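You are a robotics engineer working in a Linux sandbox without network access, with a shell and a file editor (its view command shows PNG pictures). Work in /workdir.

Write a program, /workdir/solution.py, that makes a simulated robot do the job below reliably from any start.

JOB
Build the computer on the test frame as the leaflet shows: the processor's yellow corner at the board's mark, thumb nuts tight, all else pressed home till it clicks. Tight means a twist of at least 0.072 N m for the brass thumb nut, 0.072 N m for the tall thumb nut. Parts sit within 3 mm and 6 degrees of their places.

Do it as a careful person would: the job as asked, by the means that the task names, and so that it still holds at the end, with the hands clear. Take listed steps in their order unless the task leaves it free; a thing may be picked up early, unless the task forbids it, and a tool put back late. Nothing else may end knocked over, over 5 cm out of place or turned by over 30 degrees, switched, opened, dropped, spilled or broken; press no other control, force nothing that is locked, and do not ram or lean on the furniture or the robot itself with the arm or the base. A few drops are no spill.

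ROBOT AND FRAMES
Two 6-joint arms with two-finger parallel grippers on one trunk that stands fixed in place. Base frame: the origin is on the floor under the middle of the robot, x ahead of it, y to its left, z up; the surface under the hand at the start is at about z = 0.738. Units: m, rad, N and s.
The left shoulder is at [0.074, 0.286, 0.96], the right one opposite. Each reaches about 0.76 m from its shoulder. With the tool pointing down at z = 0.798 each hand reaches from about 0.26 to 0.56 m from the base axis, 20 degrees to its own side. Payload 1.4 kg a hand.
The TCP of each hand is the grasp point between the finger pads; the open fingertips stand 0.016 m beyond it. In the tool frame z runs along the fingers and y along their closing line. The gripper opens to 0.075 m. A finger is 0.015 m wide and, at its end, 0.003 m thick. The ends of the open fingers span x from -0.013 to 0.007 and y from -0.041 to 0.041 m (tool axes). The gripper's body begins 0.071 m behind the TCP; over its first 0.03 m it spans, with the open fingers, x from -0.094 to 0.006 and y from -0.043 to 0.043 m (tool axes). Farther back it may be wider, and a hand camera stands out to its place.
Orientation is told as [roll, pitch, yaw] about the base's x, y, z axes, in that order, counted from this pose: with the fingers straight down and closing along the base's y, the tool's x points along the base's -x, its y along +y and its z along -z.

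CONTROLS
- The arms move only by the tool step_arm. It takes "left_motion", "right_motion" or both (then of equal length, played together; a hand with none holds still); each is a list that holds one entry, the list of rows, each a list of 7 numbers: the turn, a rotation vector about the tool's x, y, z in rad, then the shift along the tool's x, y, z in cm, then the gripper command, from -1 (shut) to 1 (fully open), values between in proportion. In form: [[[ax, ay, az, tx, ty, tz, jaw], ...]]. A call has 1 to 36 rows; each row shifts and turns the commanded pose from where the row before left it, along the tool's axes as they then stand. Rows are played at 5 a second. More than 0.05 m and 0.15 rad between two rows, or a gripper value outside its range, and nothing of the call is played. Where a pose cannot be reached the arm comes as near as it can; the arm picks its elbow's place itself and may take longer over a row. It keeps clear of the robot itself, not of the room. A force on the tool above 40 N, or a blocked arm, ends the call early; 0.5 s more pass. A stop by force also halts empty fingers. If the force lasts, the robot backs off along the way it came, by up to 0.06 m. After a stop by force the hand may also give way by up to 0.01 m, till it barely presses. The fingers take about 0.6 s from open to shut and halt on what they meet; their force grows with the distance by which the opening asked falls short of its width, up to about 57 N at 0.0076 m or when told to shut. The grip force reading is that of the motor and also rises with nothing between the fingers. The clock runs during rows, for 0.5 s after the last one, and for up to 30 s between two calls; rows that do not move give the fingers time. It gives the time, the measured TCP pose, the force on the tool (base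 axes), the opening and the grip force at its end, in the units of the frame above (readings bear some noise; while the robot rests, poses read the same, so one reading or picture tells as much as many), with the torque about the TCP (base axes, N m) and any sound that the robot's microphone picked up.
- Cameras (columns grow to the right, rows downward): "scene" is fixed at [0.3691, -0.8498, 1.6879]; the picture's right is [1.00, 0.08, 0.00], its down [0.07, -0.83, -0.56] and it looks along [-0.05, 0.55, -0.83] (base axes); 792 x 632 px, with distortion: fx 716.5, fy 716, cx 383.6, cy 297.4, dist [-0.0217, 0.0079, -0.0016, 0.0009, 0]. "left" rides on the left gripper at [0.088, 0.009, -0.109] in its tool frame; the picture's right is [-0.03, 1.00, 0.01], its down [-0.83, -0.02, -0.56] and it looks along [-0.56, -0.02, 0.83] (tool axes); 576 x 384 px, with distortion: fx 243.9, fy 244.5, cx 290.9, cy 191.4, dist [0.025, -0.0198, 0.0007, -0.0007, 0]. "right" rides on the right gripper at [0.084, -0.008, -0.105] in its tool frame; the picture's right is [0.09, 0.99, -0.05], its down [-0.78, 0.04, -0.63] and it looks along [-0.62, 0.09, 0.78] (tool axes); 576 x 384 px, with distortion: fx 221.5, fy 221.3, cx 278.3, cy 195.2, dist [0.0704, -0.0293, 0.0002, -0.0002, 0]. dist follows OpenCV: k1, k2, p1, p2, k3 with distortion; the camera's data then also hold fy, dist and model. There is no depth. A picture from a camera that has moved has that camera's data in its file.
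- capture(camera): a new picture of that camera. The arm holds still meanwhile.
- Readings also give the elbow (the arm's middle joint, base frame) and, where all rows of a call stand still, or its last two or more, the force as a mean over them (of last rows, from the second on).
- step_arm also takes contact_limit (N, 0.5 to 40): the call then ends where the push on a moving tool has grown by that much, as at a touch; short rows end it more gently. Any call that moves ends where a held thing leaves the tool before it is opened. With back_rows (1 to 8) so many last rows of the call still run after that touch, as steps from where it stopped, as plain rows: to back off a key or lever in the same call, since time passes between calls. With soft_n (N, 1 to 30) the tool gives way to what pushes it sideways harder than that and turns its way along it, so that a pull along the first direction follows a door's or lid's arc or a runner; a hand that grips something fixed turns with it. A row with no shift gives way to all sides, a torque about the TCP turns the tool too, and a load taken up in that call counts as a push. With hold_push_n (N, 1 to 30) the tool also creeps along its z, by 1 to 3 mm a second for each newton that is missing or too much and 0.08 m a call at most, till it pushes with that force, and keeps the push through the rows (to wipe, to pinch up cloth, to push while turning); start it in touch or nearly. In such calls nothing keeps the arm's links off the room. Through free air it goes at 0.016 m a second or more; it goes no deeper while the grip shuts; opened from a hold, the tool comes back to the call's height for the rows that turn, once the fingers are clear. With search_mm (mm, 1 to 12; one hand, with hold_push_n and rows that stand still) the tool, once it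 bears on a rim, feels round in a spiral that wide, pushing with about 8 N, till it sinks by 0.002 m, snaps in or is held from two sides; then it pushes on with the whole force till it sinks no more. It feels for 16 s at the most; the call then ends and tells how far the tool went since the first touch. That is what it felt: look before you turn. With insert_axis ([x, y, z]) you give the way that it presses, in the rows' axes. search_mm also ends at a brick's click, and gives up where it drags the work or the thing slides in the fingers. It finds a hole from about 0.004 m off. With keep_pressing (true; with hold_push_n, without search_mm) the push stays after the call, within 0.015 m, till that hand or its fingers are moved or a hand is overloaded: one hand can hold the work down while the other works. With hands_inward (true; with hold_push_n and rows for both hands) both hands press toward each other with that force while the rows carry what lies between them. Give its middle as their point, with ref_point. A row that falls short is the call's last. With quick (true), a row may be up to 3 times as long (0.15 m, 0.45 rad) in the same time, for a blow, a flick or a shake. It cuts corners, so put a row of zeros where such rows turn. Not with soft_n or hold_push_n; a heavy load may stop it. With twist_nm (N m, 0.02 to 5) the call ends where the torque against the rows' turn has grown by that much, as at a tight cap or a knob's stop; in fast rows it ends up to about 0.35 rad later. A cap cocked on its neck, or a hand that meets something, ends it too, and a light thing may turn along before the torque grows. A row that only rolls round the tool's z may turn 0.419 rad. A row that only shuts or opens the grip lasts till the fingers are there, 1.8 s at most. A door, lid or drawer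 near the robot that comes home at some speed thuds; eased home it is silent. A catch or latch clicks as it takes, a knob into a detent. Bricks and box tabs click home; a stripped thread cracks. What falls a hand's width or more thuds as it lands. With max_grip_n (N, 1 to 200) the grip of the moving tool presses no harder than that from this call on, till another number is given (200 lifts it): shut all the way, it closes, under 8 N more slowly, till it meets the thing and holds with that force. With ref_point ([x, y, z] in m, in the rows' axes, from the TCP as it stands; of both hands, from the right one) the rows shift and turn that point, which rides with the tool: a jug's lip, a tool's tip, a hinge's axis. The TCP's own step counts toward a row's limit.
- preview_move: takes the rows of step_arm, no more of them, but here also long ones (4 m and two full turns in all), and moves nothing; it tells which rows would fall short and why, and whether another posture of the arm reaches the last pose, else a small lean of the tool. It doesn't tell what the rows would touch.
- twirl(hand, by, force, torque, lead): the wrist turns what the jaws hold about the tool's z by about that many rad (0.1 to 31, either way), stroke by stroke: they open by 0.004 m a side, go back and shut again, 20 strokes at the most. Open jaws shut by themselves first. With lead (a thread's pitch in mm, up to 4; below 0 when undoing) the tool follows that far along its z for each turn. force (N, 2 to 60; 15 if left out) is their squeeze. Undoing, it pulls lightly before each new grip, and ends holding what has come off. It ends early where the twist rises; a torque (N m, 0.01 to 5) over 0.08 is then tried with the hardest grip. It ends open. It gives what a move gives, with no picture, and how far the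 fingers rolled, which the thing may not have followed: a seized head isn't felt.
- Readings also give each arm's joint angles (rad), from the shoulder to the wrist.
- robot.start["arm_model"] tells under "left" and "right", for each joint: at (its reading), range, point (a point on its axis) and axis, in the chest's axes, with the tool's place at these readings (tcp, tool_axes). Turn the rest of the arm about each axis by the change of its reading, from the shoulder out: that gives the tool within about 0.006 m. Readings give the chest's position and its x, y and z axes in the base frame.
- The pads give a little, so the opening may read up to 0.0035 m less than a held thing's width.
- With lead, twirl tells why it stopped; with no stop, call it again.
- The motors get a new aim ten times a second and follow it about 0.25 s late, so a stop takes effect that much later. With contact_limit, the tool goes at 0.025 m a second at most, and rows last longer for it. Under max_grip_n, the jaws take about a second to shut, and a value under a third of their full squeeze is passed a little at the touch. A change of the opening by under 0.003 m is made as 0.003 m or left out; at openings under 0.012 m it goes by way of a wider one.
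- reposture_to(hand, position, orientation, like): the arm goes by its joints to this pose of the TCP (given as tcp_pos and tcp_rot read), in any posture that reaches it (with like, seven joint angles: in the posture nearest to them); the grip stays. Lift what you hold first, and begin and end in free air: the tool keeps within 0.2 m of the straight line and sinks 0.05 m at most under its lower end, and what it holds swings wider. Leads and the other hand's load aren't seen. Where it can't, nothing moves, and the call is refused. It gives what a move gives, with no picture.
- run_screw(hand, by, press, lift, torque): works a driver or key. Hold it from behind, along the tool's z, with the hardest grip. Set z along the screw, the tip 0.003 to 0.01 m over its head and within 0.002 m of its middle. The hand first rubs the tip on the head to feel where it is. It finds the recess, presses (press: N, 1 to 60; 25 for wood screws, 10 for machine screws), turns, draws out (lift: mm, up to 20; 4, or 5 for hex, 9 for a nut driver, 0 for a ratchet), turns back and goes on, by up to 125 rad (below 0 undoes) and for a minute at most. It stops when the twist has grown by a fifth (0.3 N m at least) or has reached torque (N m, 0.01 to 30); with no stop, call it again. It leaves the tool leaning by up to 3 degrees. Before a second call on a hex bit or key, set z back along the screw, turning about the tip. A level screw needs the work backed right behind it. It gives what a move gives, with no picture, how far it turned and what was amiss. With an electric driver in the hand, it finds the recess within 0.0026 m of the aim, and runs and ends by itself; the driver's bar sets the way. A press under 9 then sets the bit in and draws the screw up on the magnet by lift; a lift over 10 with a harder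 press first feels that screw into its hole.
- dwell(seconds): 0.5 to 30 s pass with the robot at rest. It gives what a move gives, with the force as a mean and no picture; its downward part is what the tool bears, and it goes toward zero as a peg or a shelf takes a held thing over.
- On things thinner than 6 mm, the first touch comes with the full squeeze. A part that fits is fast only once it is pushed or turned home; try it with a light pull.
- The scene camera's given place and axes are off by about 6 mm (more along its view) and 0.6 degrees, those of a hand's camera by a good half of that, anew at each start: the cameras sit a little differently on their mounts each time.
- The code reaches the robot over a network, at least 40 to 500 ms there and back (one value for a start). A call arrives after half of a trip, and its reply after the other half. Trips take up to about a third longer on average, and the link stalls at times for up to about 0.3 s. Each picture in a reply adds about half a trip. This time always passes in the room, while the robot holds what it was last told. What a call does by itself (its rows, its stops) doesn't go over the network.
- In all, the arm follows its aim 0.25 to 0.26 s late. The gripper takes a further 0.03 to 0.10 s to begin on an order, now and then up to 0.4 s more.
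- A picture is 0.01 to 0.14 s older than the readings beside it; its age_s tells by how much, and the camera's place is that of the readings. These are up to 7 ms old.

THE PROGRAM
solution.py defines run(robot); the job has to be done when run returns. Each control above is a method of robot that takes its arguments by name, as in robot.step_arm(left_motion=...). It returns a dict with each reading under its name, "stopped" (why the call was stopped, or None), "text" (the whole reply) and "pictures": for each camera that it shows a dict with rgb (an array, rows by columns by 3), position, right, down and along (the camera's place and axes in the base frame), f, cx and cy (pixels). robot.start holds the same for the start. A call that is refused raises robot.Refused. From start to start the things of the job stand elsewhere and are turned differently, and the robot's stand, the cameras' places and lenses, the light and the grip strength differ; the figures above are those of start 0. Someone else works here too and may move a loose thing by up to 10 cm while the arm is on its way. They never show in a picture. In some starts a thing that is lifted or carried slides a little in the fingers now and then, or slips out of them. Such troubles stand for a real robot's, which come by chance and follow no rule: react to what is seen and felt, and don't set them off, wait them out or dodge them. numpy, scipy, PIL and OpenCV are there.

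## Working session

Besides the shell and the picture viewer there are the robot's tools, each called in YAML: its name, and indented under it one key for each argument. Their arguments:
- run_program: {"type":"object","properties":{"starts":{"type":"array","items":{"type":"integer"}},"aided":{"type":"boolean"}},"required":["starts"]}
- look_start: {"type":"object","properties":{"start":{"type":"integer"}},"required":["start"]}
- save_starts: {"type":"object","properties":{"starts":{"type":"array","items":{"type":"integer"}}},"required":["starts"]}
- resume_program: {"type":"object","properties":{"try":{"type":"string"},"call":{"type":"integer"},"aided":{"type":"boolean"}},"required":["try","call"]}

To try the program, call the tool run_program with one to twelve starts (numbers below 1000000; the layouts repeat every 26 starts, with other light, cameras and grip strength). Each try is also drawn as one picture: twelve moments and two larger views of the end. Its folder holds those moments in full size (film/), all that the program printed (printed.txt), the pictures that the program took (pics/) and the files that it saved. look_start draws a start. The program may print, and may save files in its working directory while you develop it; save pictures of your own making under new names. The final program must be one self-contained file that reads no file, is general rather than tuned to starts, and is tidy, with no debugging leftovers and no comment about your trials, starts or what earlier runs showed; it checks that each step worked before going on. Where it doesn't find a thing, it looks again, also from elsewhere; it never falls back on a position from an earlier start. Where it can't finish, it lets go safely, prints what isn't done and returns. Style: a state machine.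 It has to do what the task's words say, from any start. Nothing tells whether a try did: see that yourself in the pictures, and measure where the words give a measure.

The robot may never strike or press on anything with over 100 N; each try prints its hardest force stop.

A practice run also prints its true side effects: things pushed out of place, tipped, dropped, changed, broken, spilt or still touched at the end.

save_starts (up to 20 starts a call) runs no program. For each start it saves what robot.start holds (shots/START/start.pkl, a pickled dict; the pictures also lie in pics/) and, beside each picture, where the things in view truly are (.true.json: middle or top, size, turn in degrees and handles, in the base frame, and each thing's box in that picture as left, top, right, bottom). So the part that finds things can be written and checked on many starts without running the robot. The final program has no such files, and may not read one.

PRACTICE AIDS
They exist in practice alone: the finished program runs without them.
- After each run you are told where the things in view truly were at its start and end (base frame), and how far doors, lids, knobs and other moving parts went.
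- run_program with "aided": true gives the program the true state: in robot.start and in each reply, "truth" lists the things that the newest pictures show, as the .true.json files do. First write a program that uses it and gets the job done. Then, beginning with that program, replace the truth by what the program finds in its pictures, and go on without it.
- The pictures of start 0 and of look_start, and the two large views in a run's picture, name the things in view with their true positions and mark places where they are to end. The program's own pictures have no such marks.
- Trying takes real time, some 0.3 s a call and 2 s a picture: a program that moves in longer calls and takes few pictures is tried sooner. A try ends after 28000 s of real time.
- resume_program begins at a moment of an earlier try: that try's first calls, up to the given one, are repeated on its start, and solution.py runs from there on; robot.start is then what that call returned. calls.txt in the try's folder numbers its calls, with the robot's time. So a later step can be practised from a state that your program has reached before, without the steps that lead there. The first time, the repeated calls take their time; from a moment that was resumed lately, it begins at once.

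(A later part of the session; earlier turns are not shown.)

```bash
cd /workdir && cat src/d_vision.py
```

```text
# ---------------------------------------------------------------------------------------------
# Pictures, and fitting a shape's edges to them
# ---------------------------------------------------------------------------------------------

def colour_features(rgb):
    r, g, b = np.moveaxis(np.log(np.maximum(rgb, 0) + np.float32(8)), -1, 0)
    return np.stack([np.log(np.maximum(rgb, 0).mean(-1) + np.float32(8)), r - g, b - g], -1)


class View:
    """An undistorted picture. Poses handed to its methods are in the camera's axes.

    tint is the camera's colour cast; wood is the table's colour as last seen, if it has been."""

    def __init__(self, picture, tint, wood):
        self.focal = np.array([picture["f"], picture["fy"]])
        self.centre = np.array([picture["cx"], picture["cy"]])
        self.size = np.array(picture["rgb"].shape[1::-1])
        lens = np.array([[self.focal[0], 0, self.centre[0]], [0, self.focal[1], self.centre[1]], [0, 0, 1]])
        u, v = cv2.initUndistortRectifyMap(lens, np.array(picture["dist"]), None, lens,
                                           tuple(map(int, self.size)), cv2.CV_32FC1)
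        self.rgb = cv2.remap(np.float32(picture["rgb"] / tint), u, v, cv2.INTER_CUBIC, borderMode=cv2.BORDER_REPLICATE)
        self.valid = np.pad(((u > 3) & (v > 4) & (u < self.size[0] - 4) & (v < self.size[1] - 4))[3:-3, 3:-3], 3)
        self.features = colour_features(cv2.GaussianBlur(self.rgb, (0, 0), 0.6))
        some = self.features[10:260:3, ::3].reshape(-1, 3)
        if wood is None:
            warmth = some[:, 1] - some[:, 2]
            wood = np.median(some[warmth > 0.6 * np.percentile(warmth, 90)], 0)
        wooden = some[(abs(some - wood)[:, 1:] < 0.12).all(1)]
        self.wood = np.median(wooden, 0) if len(wooden) > 1500 else wood
        self.palette = np.array(list(PALETTE.values()), np.float32)
        self.palette[:, 0] += self.wood[0]
        self.palette[0, :3] = self.wood

    def project(self, points):
        return points[..., :2] / np.maximum(points[..., 2:], 1e-3) * self.focal + self.centre

    def rays(self, pixels):
        flat = (pixels - self.centre) / self.focal
        return np.concatenate([flat, np.ones_like(flat[..., :1])], -1)

    def cells(self, pixels):
        """Row and column indices of pixels, kept within the picture."""
        whole = np.clip(pixels + 0.5, 0, self.size - 1).astype(int)
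        return whole[..., 1], whole[..., 0]

    def sample(self, pixels):
        return cv2.remap(self.rgb, pixels.astype(np.float32), None, cv2.INTER_LINEAR,
                         borderMode=cv2.BORDER_REPLICATE)

    def odds(self, features, material):
        """Likelihood of colours under a material, against a colour that may be anything."""
        entry = self.palette[material]
        distance = sum(np.square((features[..., k] - entry[..., k]) / entry[..., k + 3]) for k in range(3))
        return 0.12 / entry[..., 3:].prod(-1) / np.square(np.square(1 + distance / 5))

    def likeness(self, features, material):
        return np.log(self.odds(features, material))

    def wooden(self, features):
        return (abs(features - self.wood + (0.1, 0, 0.02)) < (0.6, 0.08, 0.09)).all(-1)

    def uncovered(self, bodies):
        """Mask of the pixels at which none of these (shape, pose) bodies shows."""
        mask = np.uint8(self.valid)
        for shape, T in bodies:
            for block in shape.blocks:
                corners = apply(T, np.array(list(itertools.product(*block.T))))
                if corners[:, 2].max() > 0.01:
                    corners[:, 2] = np.maximum(corners[:, 2], 0.01)
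                    cv2.fillConvexPoly(mask, cv2.convexHull(np.int32(self.project(corners).round())), 0)
        return mask

    def cast(self, bodies, pixels):
        """For each pixel: which of the (shape, pose) bodies shows there (-1: none), its face and material."""
        rays = self.rays(pixels.reshape(-1, 2))
        nearest, body = np.zeros(len(rays)), np.full(len(rays), -1)
        face, material = np.zeros(len(rays), int), np.zeros(len(rays), int)
        directions = unit(rays)
        for number, (shape, T) in enumerate(bodies):
            middle = T[:3, :3] @ shape.middle + T[:3, 3]
            near = np.flatnonzero(middle @ middle - np.square(directions @ middle) < shape.radius ** 2)
            if len(near):
                nearness, met = shape.cast(inverse(T)[:3, 3], rays[near] @ T[:3, :3])
                nearer = nearness > nearest[near]
                k = near[nearer]
                nearest[k], body[k], face[k] = nearness[nearer], number, met[nearer]
                material[k] = shape.material[met[nearer]]
        return tuple(a.reshape(pixels.shape[:-1]) for a in (body, face, material))


class Outline:
    """Points on the edges of a shape that show in a view, each with the picture's edges near it."""

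    def __init__(self, view, shape, T, others, reach, limit=450):
        self.view = view
        self.spread_points(shape, T, limit)
        if len(self.points):
            self.keep_clear_points(shape, T, others)
        if len(self.points):
            self.find_edges(reach)

    def select(self, keep):
        for name in ("points", "pixels", "normals", "edge", "along"):
            setattr(self, name, getattr(self, name)[keep])

    def spread_points(self, shape, T, limit):
        view = self.view
        front = (shape.normals @ inverse(T)[:3, 3] > shape.offsets)[shape.sides]
        edges = np.flatnonzero((front.any(1) & shape.sharp) | (front[:, 0] != front[:, 1]))
        ends = apply(T, shape.ends[edges])
        ahead = ends[:, :, 2].min(1) > 0.01
        edges, ends = edges[ahead], ends[ahead]
        spans = np.diff(view.project(ends), axis=1)[:, 0]
        lengths = np.minimum(norm(spans), 500)
        total = np.cumsum(lengths)
        self.spacing = max(1.5, lengths.sum() / (2 * limit))
        stations = np.arange(self.spacing / 2, lengths.sum(), self.spacing)
        k = np.minimum(np.searchsorted(total, stations), len(edges) - 1)
        share = 1 - (total[k] - stations) / lengths[k]
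        self.along = share * ends[k, 0, 2] / (share * ends[k, 0, 2] + (1 - share) * ends[k, 1, 2])
        self.edge = edges[k]
        a, b = shape.ends[self.edge, 0], shape.ends[self.edge, 1]
        self.points = a + (b - a) * self.along[:, None]
        self.pixels = view.project(apply(T, self.points))
        self.normals = unit(spans[k]) @ np.array([[0, 1.0], [-1.0, 0]])
        self.select(view.valid[view.cells(self.pixels)])

    def keep_clear_points(self, shape, T, others):
        """Drop points that are hidden, lie on a seam, or have another edge right beside them."""
        probes = self.pixels[:, None] + np.array([-1.9, -0.15, 0.15, 1.9])[:, None] * self.normals[:, None]
        body, face, material = self.view.cast([(shape, T), *others], probes)
        face = np.where(body == 0, face, 0)
        own = (body == 0) & (shape.owner[face] == shape.owner[shape.sides[self.edge, :1]])
        alike = material[:, 1] == material[:, 2]
        flush = (body[:, 1] == body[:, 2]) & ((shape.normals[face[:, 1]] * shape.normals[face[:, 2]]).sum(1) > 0.8)
        clean = (material[:, 0] == material[:, 1]) & (material[:, 2] == material[:, 3])
        broad = (face[:, 0] == face[:, 1]) & (face[:, 2] == face[:, 3])
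        keep = (own[:, 1] | own[:, 2]) & clean & ~(alike & (flush | ~broad))
        self.select(keep)
        self.materials = material[keep, 1:3]
        self.outward = own[keep, 1].astype(float) - own[keep, 2]
        self.trust = np.where(alike[keep] | (self.materials == MATERIAL["mirror"]).any(1), 0.25, 1.0)

    def find_edges(self, reach):
        """The few likeliest edges across each point: their offsets (px) and how well they suit."""
        view = self.view
        offsets = np.arange(-int(reach) - 3, int(reach) + 4)
        line = self.pixels[:, None] + offsets[:, None] * self.normals[:, None]
        beside = (self.normals @ np.array([[0, 1.0], [-1.0, 0]]))[:, None]
        rgb = (view.sample(line - beside) + view.sample(line) + view.sample(line + beside)) / 3
        slope = norm(rgb[:, 2:] - rgb[:, :-2])
        before, here, after = slope[:, :-2], slope[:, 1:-1], slope[:, 2:]
        features = colour_features(rgb)
        one, other = (view.likeness(features, self.materials[:, k, None]) for k in (0, 1))
        leaning = np.clip(one - other, -3, 3)
        suits = 1 / (1 + np.exp(leaning[:, 4:] - leaning[:, :-4]))
        for side in (one[:, :-4], other[:, 4:]):
            suits *= 0.3 + 0.7 / (1 + np.exp(-side - 1))
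        contrast = here / (rgb[:, 2:-2].mean(-1) + 25)
        merit = suits * contrast ** 2 / (contrast ** 2 + 0.15 ** 2) * ((here >= before) & (here > after))
        place = offsets[2:-2] + np.clip(0.5 * (after - before) / np.maximum(2 * here - before - after, 1e-6), -1, 1)
        best = np.argsort(-merit, axis=1)[:, :4]
        self.offsets, self.merit = np.take_along_axis(place, best, 1), np.take_along_axis(merit, best, 1)

    def pull(self, T, blur):
        """How far the picture's edges lie from the points at pose T (px), and how sure each is."""
        moved = ((self.view.project(apply(T, self.points)) - self.pixels) * self.normals).sum(1)
        misses = self.offsets - moved[:, None]
        votes = self.merit * np.exp(-0.5 * np.square(misses / blur))
        total = votes.sum(1)
        return (votes * misses).sum(1) / (total + 1e-9), total / (total + 0.15)

    def motion(self, T):
        """Pixels that each point moves across its edge for a twist of the shape in its own axes."""
        seen = apply(T, self.points)
        across = self.normals * self.view.focal / seen[:, 2:]
        direction = np.c_[across, -(across * seen[:, :2]).sum(1) / seen[:, 2]] @ T[:3, :3]
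        return np.c_[np.cross(self.points, direction), direction]

    def weights(self, sure):
        """Points on one edge err together, so a long edge counts for little more than a short one."""
        company = np.minimum(np.bincount(self.edge, sure)[self.edge], 50 / self.spacing)
        return sure * self.trust / (0.3 ** 2 + company * 0.2 ** 2)

    def equations(self, T, blur):
        """Normal equations for a twist of the pose. The outline as a whole may look a little fat or thin."""
        miss, sure = self.pull(T, blur)
        rows = np.c_[self.motion(T), self.outward]
        weighted = rows.T * self.weights(sure) / max(1.0, blur)
        H, g = weighted @ rows, weighted @ miss
        link = H[:6, 6] / (H[6, 6] + 1 / 0.2 ** 2)
        return H[:6, :6] - np.outer(link, H[6, :6]), g[:6] - link * g[6]

    def agreement(self, T):
        """Share of the outline that the picture bears out."""
        return float(self.pull(T, 0.8)[1] @ self.trust / (self.trust.sum() + 2))


class Fit:
    """Pose of a shape in a view, refined from a guess with a given spread (covariance of its twist)."""

    def __init__(self, view, shape, guess, spread, others=(), reaches=(8, 4, 2)):
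        self.pose, self.information, self.quality, self.length = guess, np.zeros((6, 6)), 0.0, 0.0
        self.gradient, self.radius = np.zeros(6), shape.radius
        prior = np.linalg.inv(spread)
        for reach in reaches:
            self.outline = Outline(view, shape, self.pose, others, reach, 450 if reach < 4 else 250)
            if len(self.outline.points) < 6:
                return
            for blur in np.geomspace(0.6 * reach, max(0.2 * reach, 0.6), 5):
                H, g = self.outline.equations(self.pose, blur)
                step = np.linalg.solve(H + prior, g - prior @ to_twist(inverse(guess) @ self.pose))
                self.pose = self.pose @ from_twist(step)
        self.information, self.gradient = H, g - H @ step
        self.quality = self.outline.agreement(self.pose)
        self.length = self.outline.trust.sum() * self.outline.spacing

    def resize(self, shape):
        """A larger shape looks the same from as much farther away."""
        self.pose, self.radius = pose(self.pose[:3, :3], self.pose[:3, 3] * shape.radius / self.radius), shape.radius


def search(view, shape, guess, doubt, others):
    """The best of as many fits, from scattered guesses, as the doubt about the pose calls for."""
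    middle = adjoint(shift(-shape.middle)) @ doubt @ adjoint(shift(-shape.middle)).T
    astray = np.sqrt(np.trace(middle[3:, 3:]) + np.trace(middle[:3, :3]) * shape.radius ** 2 / 3)
    pixels = astray * view.focal[0] / max(norm(apply(guess, shape.middle[None])[0]), 0.05)
    reaches = [reach for reach in (20, 10) if reach < 2.5 * pixels] + [5, 3, 2]
    scatter = np.random.default_rng(0).normal(size=(int(min(pixels, 16)), 6)) @ np.linalg.cholesky(doubt).T
    best = Fit(view, shape, guess, doubt, others, reaches)
    for twist in scatter[2:]:
        if best.quality > 0.6 or not best.length:
            break
        fit = Fit(view, shape, guess @ from_twist(0.8 * twist), doubt, others, reaches)
        best = max(best, fit, key=lambda f: f.quality)
    return best


# ---------------------------------------------------------------------------------------------
# Spotting a part anywhere on the table by the pattern of its colours
# ---------------------------------------------------------------------------------------------

CELLS, SPAN = 20, 1.25
ELEVATIONS = np.array([24, 31, 40, 50, 62, 78]) * DEG


def square_grid(count):
    line = ((np.arange(count) + 0.5) * 2 / count - 1) * SPAN
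    return np.stack(np.meshgrid(line, line), -1).reshape(-1, 2)


def telling_materials(shape):
    return np.setdiff1d(shape.material, [MATERIAL["mirror"]])


def memberships(view, features, materials):
    """For each colour, how likely it is each of these materials rather than the table or something else."""
    odds = [view.odds(features, material) for material in materials]
    total = sum(odds) + view.odds(features, 0) + 1
    return np.stack([one / total for one in odds], -1)


def contrast_weights(labels, counted):
    """Weights that score 1 where each material shows just at its labels, among the cells that are counted."""
    labels = labels * counted[:, None]
    centred = (labels - labels.sum(0) / max(counted.sum(), 1)) * counted[:, None]
    shares = np.sqrt(labels.sum(0))
    return centred / np.maximum((centred * labels).sum(0), 1) * shares / max(shares.sum(), 1)


@functools.cache
def stencils(kind, rest, elevation, remoteness):
    """Ways round in which a part may rest ahead of a camera, and the weights that pick each out.

    remoteness is the distance in radii of the part."""
    shape, materials = kind.shape, telling_materials(kind.shape)
    ways = yaws(36)[:max(36 // len(kind.turns), 1) if abs(kind.rests[rest][2, 2]) > 0.9 else 36] @ kind.rests[rest]
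    sine, cosine = np.sin(elevation), np.cos(elevation)
    axes = np.array([[0, -1, 0], [-sine, 0, -cosine], [cosine, 0, -sine]])
    rays = np.c_[square_grid(2 * CELLS), np.full(4 * CELLS ** 2, remoteness)] @ axes
    weights = []
    for way in ways[:, :3, :3]:
        nearness, face = shape.cast(shape.middle - remoteness * shape.radius * axes[2] @ way, rays @ way)
        shown = np.where(nearness > 0, shape.material[face], 0)[:, None] == np.r_[materials, MATERIAL["mirror"]]
        labels = shown.reshape(CELLS, 2, CELLS, 2, -1).mean((1, 3))
        counted = (cv2.dilate(labels.sum(-1), np.ones((5, 5))) > 0.3) & (labels[..., -1] < 0.5)
        weights.append(contrast_weights(labels[..., :-1].reshape(CELLS ** 2, -1), counted.ravel()).ravel())
    return ways, np.array(weights, np.float32)


def likely_poses(view, camera, kind, size, rests, level, open_pixels, ground):
    """Poses in which a part may be resting at a level, the likeliest first, for a camera at a pose.

    The part has to show at open pixels, with some pixels of ground about it."""
    shape = kind.shape.scaled(size)
    shares = memberships(view, view.features, telling_materials(shape)) * open_pixels[..., None]
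    wood = (np.float32(ground) - np.float32(0.25)) * open_pixels
    height = camera[2, 3] - level - np.ptp(shape.corners @ kind.rests[rests[0]][2, :3]) / 2
    found, cover = [], shares.sum(-1)
    for elevation in ELEVATIONS if height > 0.03 else ():
        remoteness = max(height / np.sin(elevation) / shape.radius, 1.5)
        cell = view.focal[0] * 2 * SPAN / CELLS / remoteness
        if cell < 0.5:
            continue
        soft = cv2.GaussianBlur(shares, (0, 0), 0.4 * cell).reshape(shares.shape)
        step, wide = max(int(cell), 2), int(CELLS * cell / 3) + 1
        wider = int(CELLS * cell * (0.8 + 0.025 / shape.radius))
        promising = (cv2.blur(cover, (wide, wide)) > 0.2) & (cv2.blur(wood, (wider, wider)) >= 0)
        rays = unit(view.rays(np.argwhere(promising[::step, ::step])[:, ::-1] * step)) @ camera[:3, :3].T
        slopes = np.arcsin(-rays[:, 2])
        rays = rays[(ELEVATIONS[abs(slopes[:, None] - ELEVATIONS).argmin(1)] == elevation) & (slopes > 21 * DEG)]
        for batch in np.array_split(rays, len(rays) // 1500 + 1) if len(rays) else ():
            right = unit(np.cross(batch, UP))
            axes = (np.stack([right, np.cross(batch, right), batch], 1) @ camera[:3, :3]).astype(np.float32)
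            pixels = view.project(np.c_[square_grid(CELLS), np.full(CELLS ** 2, remoteness)].astype(np.float32) @ axes)
            patches = cv2.remap(soft, pixels.astype(np.float32), None, cv2.INTER_NEAREST).reshape(len(batch), -1)
            for rest in rests:
                ways, weights = stencils(kind, rest, elevation, 1 / max(round(1 / remoteness, 1), 0.1))
                scores = patches @ weights.T
                for k in np.argsort(-scores.max(1))[:60]:
                    way = turn(2, np.arctan2(batch[k, 1], batch[k, 0])) @ ways[scores[k].argmax()]
                    drop = camera[2, 3] - level + ((shape.corners - shape.middle) @ way[2, :3]).min()
                    middle = camera[:3, 3] - batch[k] * drop / batch[k, 2]
                    found.append((scores[k].max(), middle, way, rest))
    chosen = {rest: [] for rest in rests}
    for score, middle, way, rest in sorted(found, key=lambda entry: -entry[0]):
        if score > 0.2 and all(norm((middle - other) @ way[:3, :3] / (shape.high - shape.low + 0.02)) > 0.4 for other in chosen[rest]):
            chosen[rest].append(middle)
            yield shift(middle) @ way @ shift(-shape.middle)


def pixels_around(view, shape, T):
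    """A square of pixels that covers a shape and its surroundings."""
    corners = np.clip(view.project(apply(T, shape.corners)), 0, view.size)
    middle, half = (corners.max(0) + corners.min(0)) / 2, np.ptp(corners, axis=0) / 2 + 1
    return (middle + square_grid(48) * half).reshape(48, 48, 2)


def colour_match(view, shape, T, others):
    """How clearly (0 to 1) the colours of a shape stand out at a pose."""
    pixels, materials = pixels_around(view, shape, T), telling_materials(shape)
    body, _, material = view.cast([(shape, T), *others], pixels)
    counted = cv2.dilate(np.uint8(body == 0), np.ones((9, 9))) * view.valid[view.cells(pixels)] * (material != MATERIAL["mirror"])
    labels = (material[..., None] == materials) & (body == 0)[..., None]
    weights = contrast_weights(labels.reshape(48 * 48, -1), counted.ravel())
    return float(weights.ravel() @ memberships(view, view.features[view.cells(pixels)], materials).ravel())


def lookalike_evidence(view, shape, poses, others):
    """Log likelihoods of poses with much the same outline, from the pixels at which they differ."""
    pixels = pixels_around(view, shape, poses[0])
    materials = np.array([view.cast([(shape, T), *others], pixels)[2] for T in poses])
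    differing = (materials != materials[0]).any(0) & view.valid[view.cells(pixels)]
    likeness = np.clip(view.likeness(view.features[view.cells(pixels[differing])], materials[:, differing]), -2, 2)
    return likeness.sum(1) * min(np.prod(pixels[1, 1] - pixels[0, 0]), 1)
```

```bash
cd /workdir && cat src/g_arm.py src/h_world.py src/i_motion.py
```

```text
# ---------------------------------------------------------------------------------------------
# One arm: where it truly is, and how to move it against its friction
# ---------------------------------------------------------------------------------------------

FULL_OPENING = 0.075
ROW_SHIFT, ROW_TURN, ROWS_PER_CALL = 0.045, 0.135, 36
JOINT_SIGNS = {"left": np.array([-1, 1, 1, 1, 1, 1]), "right": np.array([1, 1, 1, 1, -1, -1])}
JOINT_ZEROS = np.array([0, 0, 1, 1, 1, 0]) * np.pi / 2
POSE_NOISE = (1.3, 0.16)  # of the tool's turn (rad) and place (m), for each radian of noise in the joint angles
GREY_PATCH = np.array([(6, y, z) for y in range(-30, 31, 2) for z in range(-85, -74, 2)]) * MM


class Setback(Exception):
    """A step did not work out and has to be tried again."""


def camera_pose(picture):
    u, _, v = np.linalg.svd(np.c_[picture["right"], picture["down"], picture["along"]])
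    return pose(u @ v, picture["position"])


class Arm:
    """q holds the angles that the motors read. All poses passed in or out are true ones."""

    UNFORESEEN = np.array([1.6, 0.7, 0.8, 1.1, 1.0, 0.8]) * 1e-3

    def __init__(self, robot, hand, belief, trunk):
        self.robot, self.hand, self.trunk = robot, hand, trunk
        self.base = UnknownPose(belief, inverse(trunk.T) @ shift(SHOULDER[hand]), spread((0.3, 0.3, 0.05), 2))
        self.mount = UnknownPose(belief, np.eye(4), spread(0.4, 4.0))
        self.offsets = Unknown(belief, np.zeros(6), [0.015, 0.015, 0.015, 0.035, 0.035, 0.035])
        self.sag = Unknown(belief, np.array([0, 0.8, 0.8, 5, 3, 0]) * 1e-3, np.array([0, 0.4, 0.5, 2, 3, 0]) * 1e-3)
        self.lash = Unknown(belief, np.array([2.8, 1.2, 0.1, 0.3, 0.8, 0.8]) * 1e-3, 0.5e-3)
        self.unforeseen = Unknown(belief, np.zeros(6), self.UNFORESEEN)
        self.side, self.bias, self.effort, self.band_gain = np.zeros(6), np.zeros(6), np.zeros(6), np.ones(6)
        self.q, self.heard, self.jaws, self.squeeze = None, "", FULL_OPENING, 200
        self.take(robot.start)
        self.command, self.stopped = self.read_pose(), False
        picture = self.capture()
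        self.mount.T = inverse(self.command) @ camera_pose(picture)
        view = View(picture, 1, None)
        grey = view.rgb[view.cells(view.project(apply(inverse(self.mount.T), GREY_PATCH)))].mean(0)
        self.tint = (grey / grey.mean()) ** 0.9
        self.wood = View(picture, self.tint, None).wood

    def read_pose(self):
        axes = Rotation.from_euler("xyz", self.reply[self.hand + "_tcp_rot"]).as_matrix()
        return pose(axes, self.reply[self.hand + "_tcp_pos"]) @ DOWN

    def take(self, reply):
        """Note a reply. Its coarse joint angles are refined by its tool pose."""
        self.reply, self.opening = reply, reply[self.hand + "_opening"]
        self.heard += reply["text"]
        q = (np.delete(reply[self.hand + "_joint angles"], 2) - JOINT_ZEROS) * JOINT_SIGNS[self.hand]
        J, miss = jacobian(self.hand, q), to_twist(inverse(tool_pose(self.hand, q)) @ self.read_pose())
        q = q + J.T @ np.linalg.solve(J @ J.T + np.diag(np.repeat(POSE_NOISE, 3) ** 2), miss)
        if self.q is not None:
            moved = q - self.q
            self.side = np.clip(self.side + moved / 0.004, -1, 1)
            self.fade(np.exp(-abs(moved) / np.array([0.02, 0.15, 0.15, 0.15, 0.15, 0.15]) - 0.05))
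        self.q = q

    def fade(self, kept):
        """Keep only these shares of the errors that belong to one posture."""
        self.unforeseen.value *= kept
        self.unforeseen.derive(kept[:, None] * self.unforeseen.J)
        self.unforeseen.loosen(np.diag((1 - kept ** 2) * self.UNFORESEEN ** 2))

    def capture(self):
        return self.robot.capture(camera=self.hand)["pictures"][self.hand]

    def errors(self, q, side):
        """True angles less read ones."""
        load = gravity_torques(self.hand, q) - self.effort
        return self.offsets.value + self.sag.value * load - self.lash.value * side + self.unforeseen.value

    def footing(self):
        return self.trunk.placed() @ self.base.placed() @ shift(-SHOULDER[self.hand])

    def placed(self):
        true = self.q + self.errors(self.q, self.side)
        J = (self.offsets.J + (gravity_torques(self.hand, self.q) - self.effort)[:, None] * self.sag.J
             - self.side[:, None] * self.lash.J + self.unforeseen.J)
        return self.footing() @ Placed(tool_pose(self.hand, true), jacobian(self.hand, true) @ J)

    @property
    def T(self):
        return self.pose_at(self.q + self.errors(self.q, self.side))

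    def camera(self):
        return self.placed() @ self.mount.placed()

    def pose_at(self, angles):
        return self.footing().T @ tool_pose(self.hand, angles)

    def angles(self, T):
        return joints_for(self.hand, inverse(self.footing().T) @ T)[0]

    def room(self, T):
        """The room (rad) that is left to the arm's limits at pose(s) T."""
        q, room = joints_for(self.hand, inverse(self.footing().T) @ T)
        q = q - self.offsets.value
        return np.minimum(room, np.minimum(q - LOWEST, HIGHEST - q).min(-1))

    def band(self, q):
        """How far the command has to lead a joint to keep it sliding."""
        load = abs(gravity_torques(self.hand, q) - self.effort)
        return self.band_gain * (np.array([3.8, 2, 1, 6.5, 7, 6.5]) + np.array([0, 1.1, 1, 1, 1, 0]) * load) * 1e-3

    def send(self, commands, quick=False):
        """Play rows that take the commanded pose through these joint angles."""
        aims, last = [], joints_for(self.hand, self.command)[0]
        for q in commands:
            for count in itertools.count(1):
                poses = tool_pose(self.hand, np.linspace(last, q, count + 1))
                steps = to_twist(inverse(poses[:-1]) @ poses[1:])
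                if norm(steps[:, :3]).max() < ROW_TURN * (3 if quick else 1) and norm(steps[:, 3:]).max() < ROW_SHIFT:
                    break
            aims += list(poses[1:])
            last = q
        for first in range(0, len(aims), ROWS_PER_CALL):
            rows = []
            for aim in aims[first:first + ROWS_PER_CALL]:
                step = to_twist(inverse(self.command) @ aim)
                step = np.r_[step[:3].round(3), step[3:].round(4)]
                self.command = self.command @ from_twist(step)
                rows.append([*step[:3].tolist(), *(step[3:] * 100).tolist(), 2 * self.jaws / FULL_OPENING - 1])
            self.take(self.robot.step_arm(**{self.hand + "_motion": [rows]}, max_grip_n=self.squeeze, quick=quick))
            if self.reply["stopped"] or "out of reach" in self.reply["text"]:
                why = self.reply["stopped"] or "out of reach"
                self.command, self.effort, self.stopped = tool_pose(self.hand, self.q), np.zeros(6), True
                raise Setback(f"the {self.hand} arm was stopped: {why}")

    def resync(self):
        """Make sure of the commanded pose after the robot has moved it by itself."""
        here = tool_pose(self.hand, self.q)
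        self.take(self.robot.reposture_to(
            hand=self.hand, position=here[:3, 3].tolist(),
            orientation=Rotation.from_matrix((here @ DOWN)[:3, :3]).as_euler("xyz").tolist(),
            like=np.insert(self.q * JOINT_SIGNS[self.hand] + JOINT_ZEROS, 2, 0).tolist()))
        self.command, self.stopped = here, False

    def follow(self, poses, free=True, quick=False):
        """Go through poses, one a row. In free air, learn from what is left of the way."""
        self.effort = np.zeros(6)
        last, side = self.q + self.errors(self.q, self.side), self.side
        strain = np.clip((joints_for(self.hand, self.command)[0] - self.q - self.bias) / self.band(self.q), -1, 1)
        commands, travel = [], np.zeros(6)
        for true in self.angles(np.array(poses)):
            step, last = true - last, true
            travel = np.where(step * travel < 0, 0, travel) + step
            strain, side = (np.clip(state + step / 0.0015, -1, 1) for state in (strain, side))
            q = true - self.errors(true, side)
            commands.append(np.clip(q + self.bias + self.band(q) * strain, LOWEST + 0.005, HIGHEST - 0.005))
        self.send(commands, quick)
        if free:
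            miss = np.clip(q - self.q, -0.02, 0.02) * (abs(strain) > 0.99)
            self.bias += 0.3 * miss
            lagging = np.clip(miss * strain / self.band(q), -1, 1) * (abs(travel) > 0.01)
            self.band_gain = np.clip(self.band_gain + 0.08 * lagging, 0.5, 1.8)

    def line(self, T, step=0.015, free=True):
        self.follow(straight(self.T, T, step), free)

    def settle(self, T, within=0.6 * MM, tries=6):
        """Correct until the tool rests at T; its height matters less than its place."""
        for _ in range(tries):
            here = self.T
            miss = (here[:3, 3] - T[:3, 3]) * (1, 1, 0.4)
            if norm(miss) < within and norm(to_twist(inverse(here) @ T)[:3]) < 0.012:
                return
            self.follow([T])

    def exert(self, poses, forces, point):
        """Go through poses, one a row, while pushing with these forces at a point."""
        commands = []
        for T, force in zip(poses, forces):
            true = self.angles(T)
            wrench = np.array([np.cross(point - T[:3, 3], force), force]) @ T[:3, :3]
            self.effort = jacobian(self.hand, true).T @ wrench.ravel()
            command = true - self.errors(true, self.side) + self.bias + self.effort / STIFFNESS
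            commands.append(np.clip(command, LOWEST + 0.005, HIGHEST - 0.005))
        self.send(commands)

    def grip(self, opening, squeeze=200):
        self.jaws, self.squeeze = float(np.clip(opening, 0, FULL_OPENING)), squeeze
        self.send([joints_for(self.hand, self.command)[0]])


# ---------------------------------------------------------------------------------------------
# What is known of the things on the table, kept up to date from the hands' pictures
# ---------------------------------------------------------------------------------------------

class Thing:
    """A part whose pose is kept against its parent: the table, an arm or another thing. No parent: not found."""

    def __init__(self, world, kind):
        self.world, self.kind = world, kind
        self.parent = self.grasp = self.hint = None
        self.pose = UnknownPose(world.belief, np.eye(4), 0.0)
        self.evidence, self.looks, self.failures = np.zeros(len(kind.lookalikes)), 0, {}

    def placed(self):
        return self.parent.placed() @ self.pose.placed()

    @property
    def T(self):
        return self.parent.T @ self.pose.T

    @property
    def shape(self):
        return self.kind.shape.scaled(self.world.size)

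    @property
    def middle(self):
        return apply(self.T, self.shape.middle[None])[0]

    @property
    def lookalikes(self):
        return pose(self.kind.lookalikes[:, :3, :3], self.kind.lookalikes[:, :3, 3] * self.world.size)

    @property
    def certainty(self):
        """How strong the evidence is that the part lies this way round."""
        return -self.evidence[1:].max(initial=-np.inf)

    def attach(self, parent, placed=None, covariance=0.0):
        self.pose.assign(parent.placed().inverse() @ (placed or self.placed()), covariance)
        self.parent = parent

    def lose(self):
        """Forget the pose, but for a hint of where to look."""
        self.hint, self.parent = np.r_[self.middle[:2], self.world.level + 0.01], None

    def relabel(self, turned):
        """Give the part other axes of its own, without moving it."""
        self.pose.assign(self.pose.placed() @ turned, 0.0)

    def play(self, axes, degrees, millimetres):
        return play(self.T, axes, degrees, millimetres)

    def freedom(self):
        """How the part may have moved unnoticed: sliding between the fingers, or on what it lies on."""
        if isinstance(self.parent, Arm):
            return self.play(self.parent.T @ shift((0, 0, 0.01)), (1.5, 8, 1.5), (3, 0.4, 3))
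        return self.play(shift(self.middle), (0.5, 0.5, 5), (4, 4, 0.5))


class World:
    def __init__(self, robot, kinds):
        self.belief = Belief()
        trunk = UnknownPose(self.belief, shift((0, 0, 0.9)), spread((0.7, 1, 0), 0))
        self.arms = [Arm(robot, hand, self.belief, trunk) for hand in SHOULDER]
        self.scale = Unknown(self.belief, [0.97], 0.04)
        self.table = UnknownPose(self.belief, shift((0, 0, 0.74)), spread(0, (0, 0, 8)))
        self.things = [Thing(self, kind) for kind in kinds]
        self.chart = None

    @property
    def size(self):
        return self.scale.value[0]

    @property
    def level(self):
        return self.table.T[2, 3]

    def sized(self, place):
        """A shift given in mm at full size."""
        offset = np.array(place) * MM
        return Placed(shift(offset * self.size), np.outer(np.r_[0, 0, 0, offset], self.scale.J))

    def known(self, but=()):
        return [thing for thing in self.things if thing.parent and thing not in but]

    def of_kind(self, *kinds):
        return [thing for thing in self.things if thing.kind in kinds]

    def held_by(self, arm):
        return next((thing for thing in self.things if thing.parent is arm), None)

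    def other(self, arm):
        return self.arms[arm is self.arms[0]]

    def bodies(self, view, but=()):
        """Shapes and poses, in the camera's axes, of all that may show in a view."""
        eye = inverse(view.arm.T @ view.arm.mount.T)
        hands = [(shape, eye @ arm.T) for arm, shape in view.hands]
        return hands + [(thing.shape, eye @ thing.T) for thing in self.known(but)]

    def look(self, arm):
        """A new picture, with the arms as they stand now."""
        view = View(arm.capture(), arm.tint, arm.wood)
        arm.wood = view.wood
        view.hands = [(copy.copy(one), Shape(hand_solids(one.opening))) for one in (arm, self.other(arm))]
        view.arm = view.hands[0][0]
        return view

    def seen_from(self, view, placed):
        """A pose in the camera's axes. A kit that is larger than believed looks nearer."""
        seen = view.arm.camera().inverse() @ placed
        seen.J[3:] -= np.outer(seen.T[:3, 3] @ seen.T[:3, :3] / self.size, self.scale.J)
        return seen

    def reading(self, seen, fit):
        """A fit as a measurement for the filter."""
        damping = np.linalg.inv(self.belief.covariance(seen.J) + spread(2, 3)) * 0.1
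        miss = to_twist(inverse(seen.T) @ fit.pose) + np.linalg.solve(fit.information + damping, fit.gradient)
        return seen.J, miss, fit.information / 4

    def learn(self, J, miss, information):
        self.belief.update(J, miss, information / max(1, self.belief.surprise(J, miss, information) / 14) ** 2)

    def see_fingers(self, view):
        """The fingers in a picture tell where the camera sits on the hand."""
        seen = view.arm.mount.placed().inverse()
        fit = Fit(view, Shape(finger_solids(view.arm.opening)), seen.T, self.belief.covariance(seen.J) + spread(0.3, 1),
                  reaches=(12, 6, 3, 2))
        if fit.quality > 0.5:
            J, miss, information = self.reading(seen, fit)
            self.learn(J, miss, blunted(information, spread(1, 0.7)))

    def tell_apart(self, view, thing, fit, doubt, others):
        """Add to the evidence on which way round a thing lies, and return the fit for the likeliest way."""
        fits = [fit] + [Fit(view, thing.shape, fit.pose @ turned, doubt, others, (5, 3, 2)) for turned in thing.lookalikes[1:]]
        thing.evidence += lookalike_evidence(view, thing.shape, [one.pose for one in fits], others)
        thing.evidence += [one.quality * min(fit.length, 150) for one in fits]
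        best = thing.evidence.argmax()
        thing.relabel(thing.lookalikes[best])
        thing.evidence = np.roll(thing.evidence, -best) - thing.evidence[best]
        return fits[best]

    def track(self, view, thing):
        """Refine a thing's pose. True: it is there; False: it is not; None: the view does not show its place."""
        held, freedom = isinstance(thing.parent, Arm), thing.freedom()
        seen, shape, others = self.seen_from(view, thing.placed()), thing.shape, self.bodies(view, [thing])
        doubt = 2 * self.belief.covariance(seen.J) + spread(0.3, 0.5)
        fit = search(view, shape, seen.T, doubt, others)
        if fit.length < 15:
            return None
        if fit.quality < 0.55 or self.belief.surprise(*self.reading(seen, fit)) > 12:
            moved = search(view, shape, fit.pose, doubt + freedom, others)
            fit = moved if moved.quality > fit.quality + (0.1 if held else 0.02) else fit
        self.last = fit, self.belief.surprise(*self.reading(seen, fit)), self.reading(seen, fit)[1]  #DBG
        if fit.quality < 0.4:
            return False
        if not held and thing.certainty < 400:
            fit = self.tell_apart(view, thing, fit, doubt + 0.1 * freedom, others)
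        J, miss, information = self.reading(self.seen_from(view, thing.placed()), fit)
        for share in (0.03, 0.2, 1, 4):
            if fit.quality > 0.5 and self.belief.surprise(J, miss, information) > 14:
                thing.pose.loosen(share * freedom)
                thing.looks = 0
        thing.looks = thing.looks + 1 if held else 1
        self.learn(J, miss, information / thing.looks ** 2)
        return True


# ---------------------------------------------------------------------------------------------
# Keeping clear of things, travelling, and choosing from where to look
# ---------------------------------------------------------------------------------------------

CHEST_BEAM = np.array([[-0.1, -0.45, 0.79], [0.17, 0.45, 0.85]])
FINGER_ROWS = [(14.7, -7.5, 5.6, 1.3, 1.3), (11, -8, 5.3, 1.5, 1.5), (6, -10.6, 5.2, 1.9, 1.9), (0, -15.3, 5, 2.4, 2.4),
               (-7, -20.6, 4.4, 3.3, 3), (-15, -28.5, 3.8, 4.6, 3.8), (-25, -41, 2, 7.8, 5.7), (-38, -57, 0, 12, 8)]
HAND_BLOCKS = np.array([[[-50, -42, -43], [8, 42, 16]], [[-98, -48, -210], [8, 48, -43]], [[8, -25, -140], [110, 25, -92]]]) * MM


def hand_balls(arm, opening):
    """Middles and radii of balls that cover a hand, in the tool's axes."""
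    balls = [(x, side * (opening / MM / 2 + y), z, radius) for z, x0, x1, y, radius in FINGER_ROWS
             for x in np.linspace(x0, x1, 5) for side in (-1, 1)]
    balls += [(x, y, z, 15) for x in (-84, -58, -33, -8) for y in (-32, 0, 32) for z in (-60, -88) if y or z < -70]
    balls += [(-44, 0, z, 40) for z in (-120, -155, -190)]
    camera = arm.mount.T[:3, 3] / MM + (6, 0, -8)
    balls += [(*camera, 20), (*(camera - (30, 0, 5)), 12), (*(camera - (60, 0, 10)), 12)]
    return np.array(balls) * MM


def part_balls(shape):
    """Points all over the underside and the top of a part's bounding box."""
    counts = np.ceil((shape.high - shape.low) / 0.02).astype(int) + 1
    axes = [np.linspace(*span) for span in zip(shape.low, shape.high, counts)]
    return np.array([(*point, 0) for point in itertools.product(*axes)])


class Clutter:
    """The table, what else its chart shows, and sets of blocks, each set with its pose."""

    def __init__(self, level, groups, chart=None):
        self.level, self.groups, self.chart = level, groups, chart

    @classmethod
    def around(cls, world, arm=None, but=()):
        """All that is in the way of an arm; given none, the other hand is left out."""
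        groups = [(np.eye(4), CHEST_BEAM[None])]
        groups += [(thing.T, thing.shape.blocks) for thing in world.known(but) if thing.parent is not arm]
        if arm:
            other = world.other(arm)
            forearm = other.footing().T @ link_poses(other.hand, other.q)[2]
            groups += [(other.T, HAND_BLOCKS + [[-0.02], [0.02]]), (forearm, np.array([[[-0.07, -0.08, -0.05], [0.32, 0.08, 0.13]]]))]
        return cls(world.level, groups, world.chart)

    def gap(self, poses, balls, enough=0.03):
        """For each pose, the least distance of balls that ride on it from the clutter."""
        middles = apply(poses, balls[:, :3])
        radii = np.broadcast_to(balls[:, 3], middles.shape[:-1])
        gaps = np.minimum(middles[..., 2] - self.level - radii, enough)
        if self.chart:
            gaps = np.minimum(gaps, self.chart.to_strange[self.chart.cells(middles)] - radii)
        for T, blocks in self.groups:
            local = (middles - T[:3, 3]) @ T[:3, :3]
            near = np.maximum(blocks[:, 0].min(0) - local, local - blocks[:, 1].max(0)).max(-1) - radii < gaps
            points, least = local[near], np.inf
            for low, high in blocks if len(points) else ():
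                outside = np.maximum(low - points, points - high)
                least = np.minimum(least, norm(np.maximum(outside, 0)) + np.minimum(outside.max(-1), 0))
            gaps[near] = np.minimum(gaps[near], least - radii[near])
        return gaps.min(-1)


def load_balls(world, arm):
    balls, held = hand_balls(arm, arm.opening), world.held_by(arm)
    if held:
        points = part_balls(held.shape)
        balls = np.vstack([balls, np.c_[apply(held.pose.T, points[:, :3]), points[:, 3]]])
    return balls


def lifted(arm, T, height):
    """T raised to a height, and drawn toward the shoulder as far as the arm's reach makes necessary."""
    inward = unit((SHOULDER[arm.hand] - T[:3, 3]) * (1, 1, 0))
    for share, back in itertools.product((1, 0.6, 0.3), (0, 0.02, 0.04, 0.07, -0.03)):
        above = shift(share * max(height - T[2, 3], 0) * UP + back * inward) @ T
        if arm.room(above) > 0.04:
            return above
    return T


def travel(world, arm, goal):
    """Take the hand to a pose by the lowest way that is clear."""
    clutter, balls, start = Clutter.around(world, arm), load_balls(world, arm), arm.T
    ends = clutter.gap(np.array([start, goal]), balls)
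    best, best_gap = None, -np.inf
    for height in world.level + np.array([0, 0.1, 0.14, 0.19, 0.25, 0.32]):
        up, over = lifted(arm, start, height), lifted(arm, goal, height)
        across = arm.pose_at(np.linspace(arm.angles(up), arm.angles(over), 24))
        length = norm(np.diff(apply(across, balls[:, :3]), axis=0)).sum(0).max()
        spare = clutter.gap(across, balls).min() - min(0.025, ends.min() - 0.004 + 0.1 * length)
        if spare > best_gap:
            best, best_gap = (up, over), spare
        if spare >= 0:
            break
    if best_gap < -0.022:
        raise Setback(f"no clear way for the {arm.hand} hand")
    up, over = best
    eased = arm.pose_at(arm.angles(over) + np.clip(arm.angles(up) - arm.angles(over), -0.03, 0.03))
    arm.follow([*straight(start, up, 0.025), up, eased, *straight(over, goal, 0.025), goal])


def park(world, arm):
    """Take a hand out of the way, to its own side."""
    outward = np.sign(SHOULDER[arm.hand][1])
    rest = shift(SHOULDER[arm.hand]) @ turn(2, outward) @ shift((0.22, 0, 0.03)) @ DOWN
    if norm(arm.T[:3, 3] - rest[:3, 3]) > 0.03:
        travel(world, arm, rest)


def make_way(world, arm, goal):
    """Park the other hand if it is anywhere near this one's way to a pose."""
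    other = world.other(arm)
    way = arm.pose_at(np.linspace(arm.angles(arm.T), arm.angles(goal), 8))[:, :2, 3]
    reaching = np.linspace(SHOULDER[other.hand], other.T[:3, 3], 8)[:, :2]
    if norm(way[:, None] - reaching).min() < 0.27:
        park(world, other)


def go(world, arm, goal):
    make_way(world, arm, goal)
    travel(world, arm, goal)


def vantage(world, arm, point, distance, preference):
    """The best pose from which a hand's camera has a point in clear view, and its cost.

    preference gives the cost of each direction of view."""
    leans = turn(1, -np.arange(-30, 61, 15) * DEG)[:, None] @ turn(0, np.array([0, -0.4, 0.4]))
    hands = (yaws(24)[:, None] @ leans.reshape(-1, 4, 4) @ DOWN).reshape(-1, 4, 4)
    cameras = hands @ arm.mount.T
    directions = cameras[:, :3, :3] @ unit(np.array([0, -0.33, 1]))
    stretches = np.array([1, 1.2, 1.45, 1.75, 2.1])[:, None]
    poses = shift(point - cameras[:, :3, 3] - distance * stretches[..., None] * directions) @ hands
    way = abs(arm.angles(poses) - arm.q) @ np.array([0.3, 0.1, 0.1, 0.1, 0.3, 0.1])
    costs = np.where(arm.room(poses) > 0.1, preference(directions) + 2 * (stretches - 1) + way, np.inf).ravel()
    poses, order = poses.reshape(-1, 4, 4), np.argsort(costs)[:np.isfinite(costs).sum()]
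    clutter, balls = Clutter.around(world), load_balls(world, arm)
    for batch in np.array_split(order, len(order) // 50 + 1):
        for k in batch[clutter.gap(poses[batch], balls) > 0.022]:
            yield poses[k], costs[k]
```

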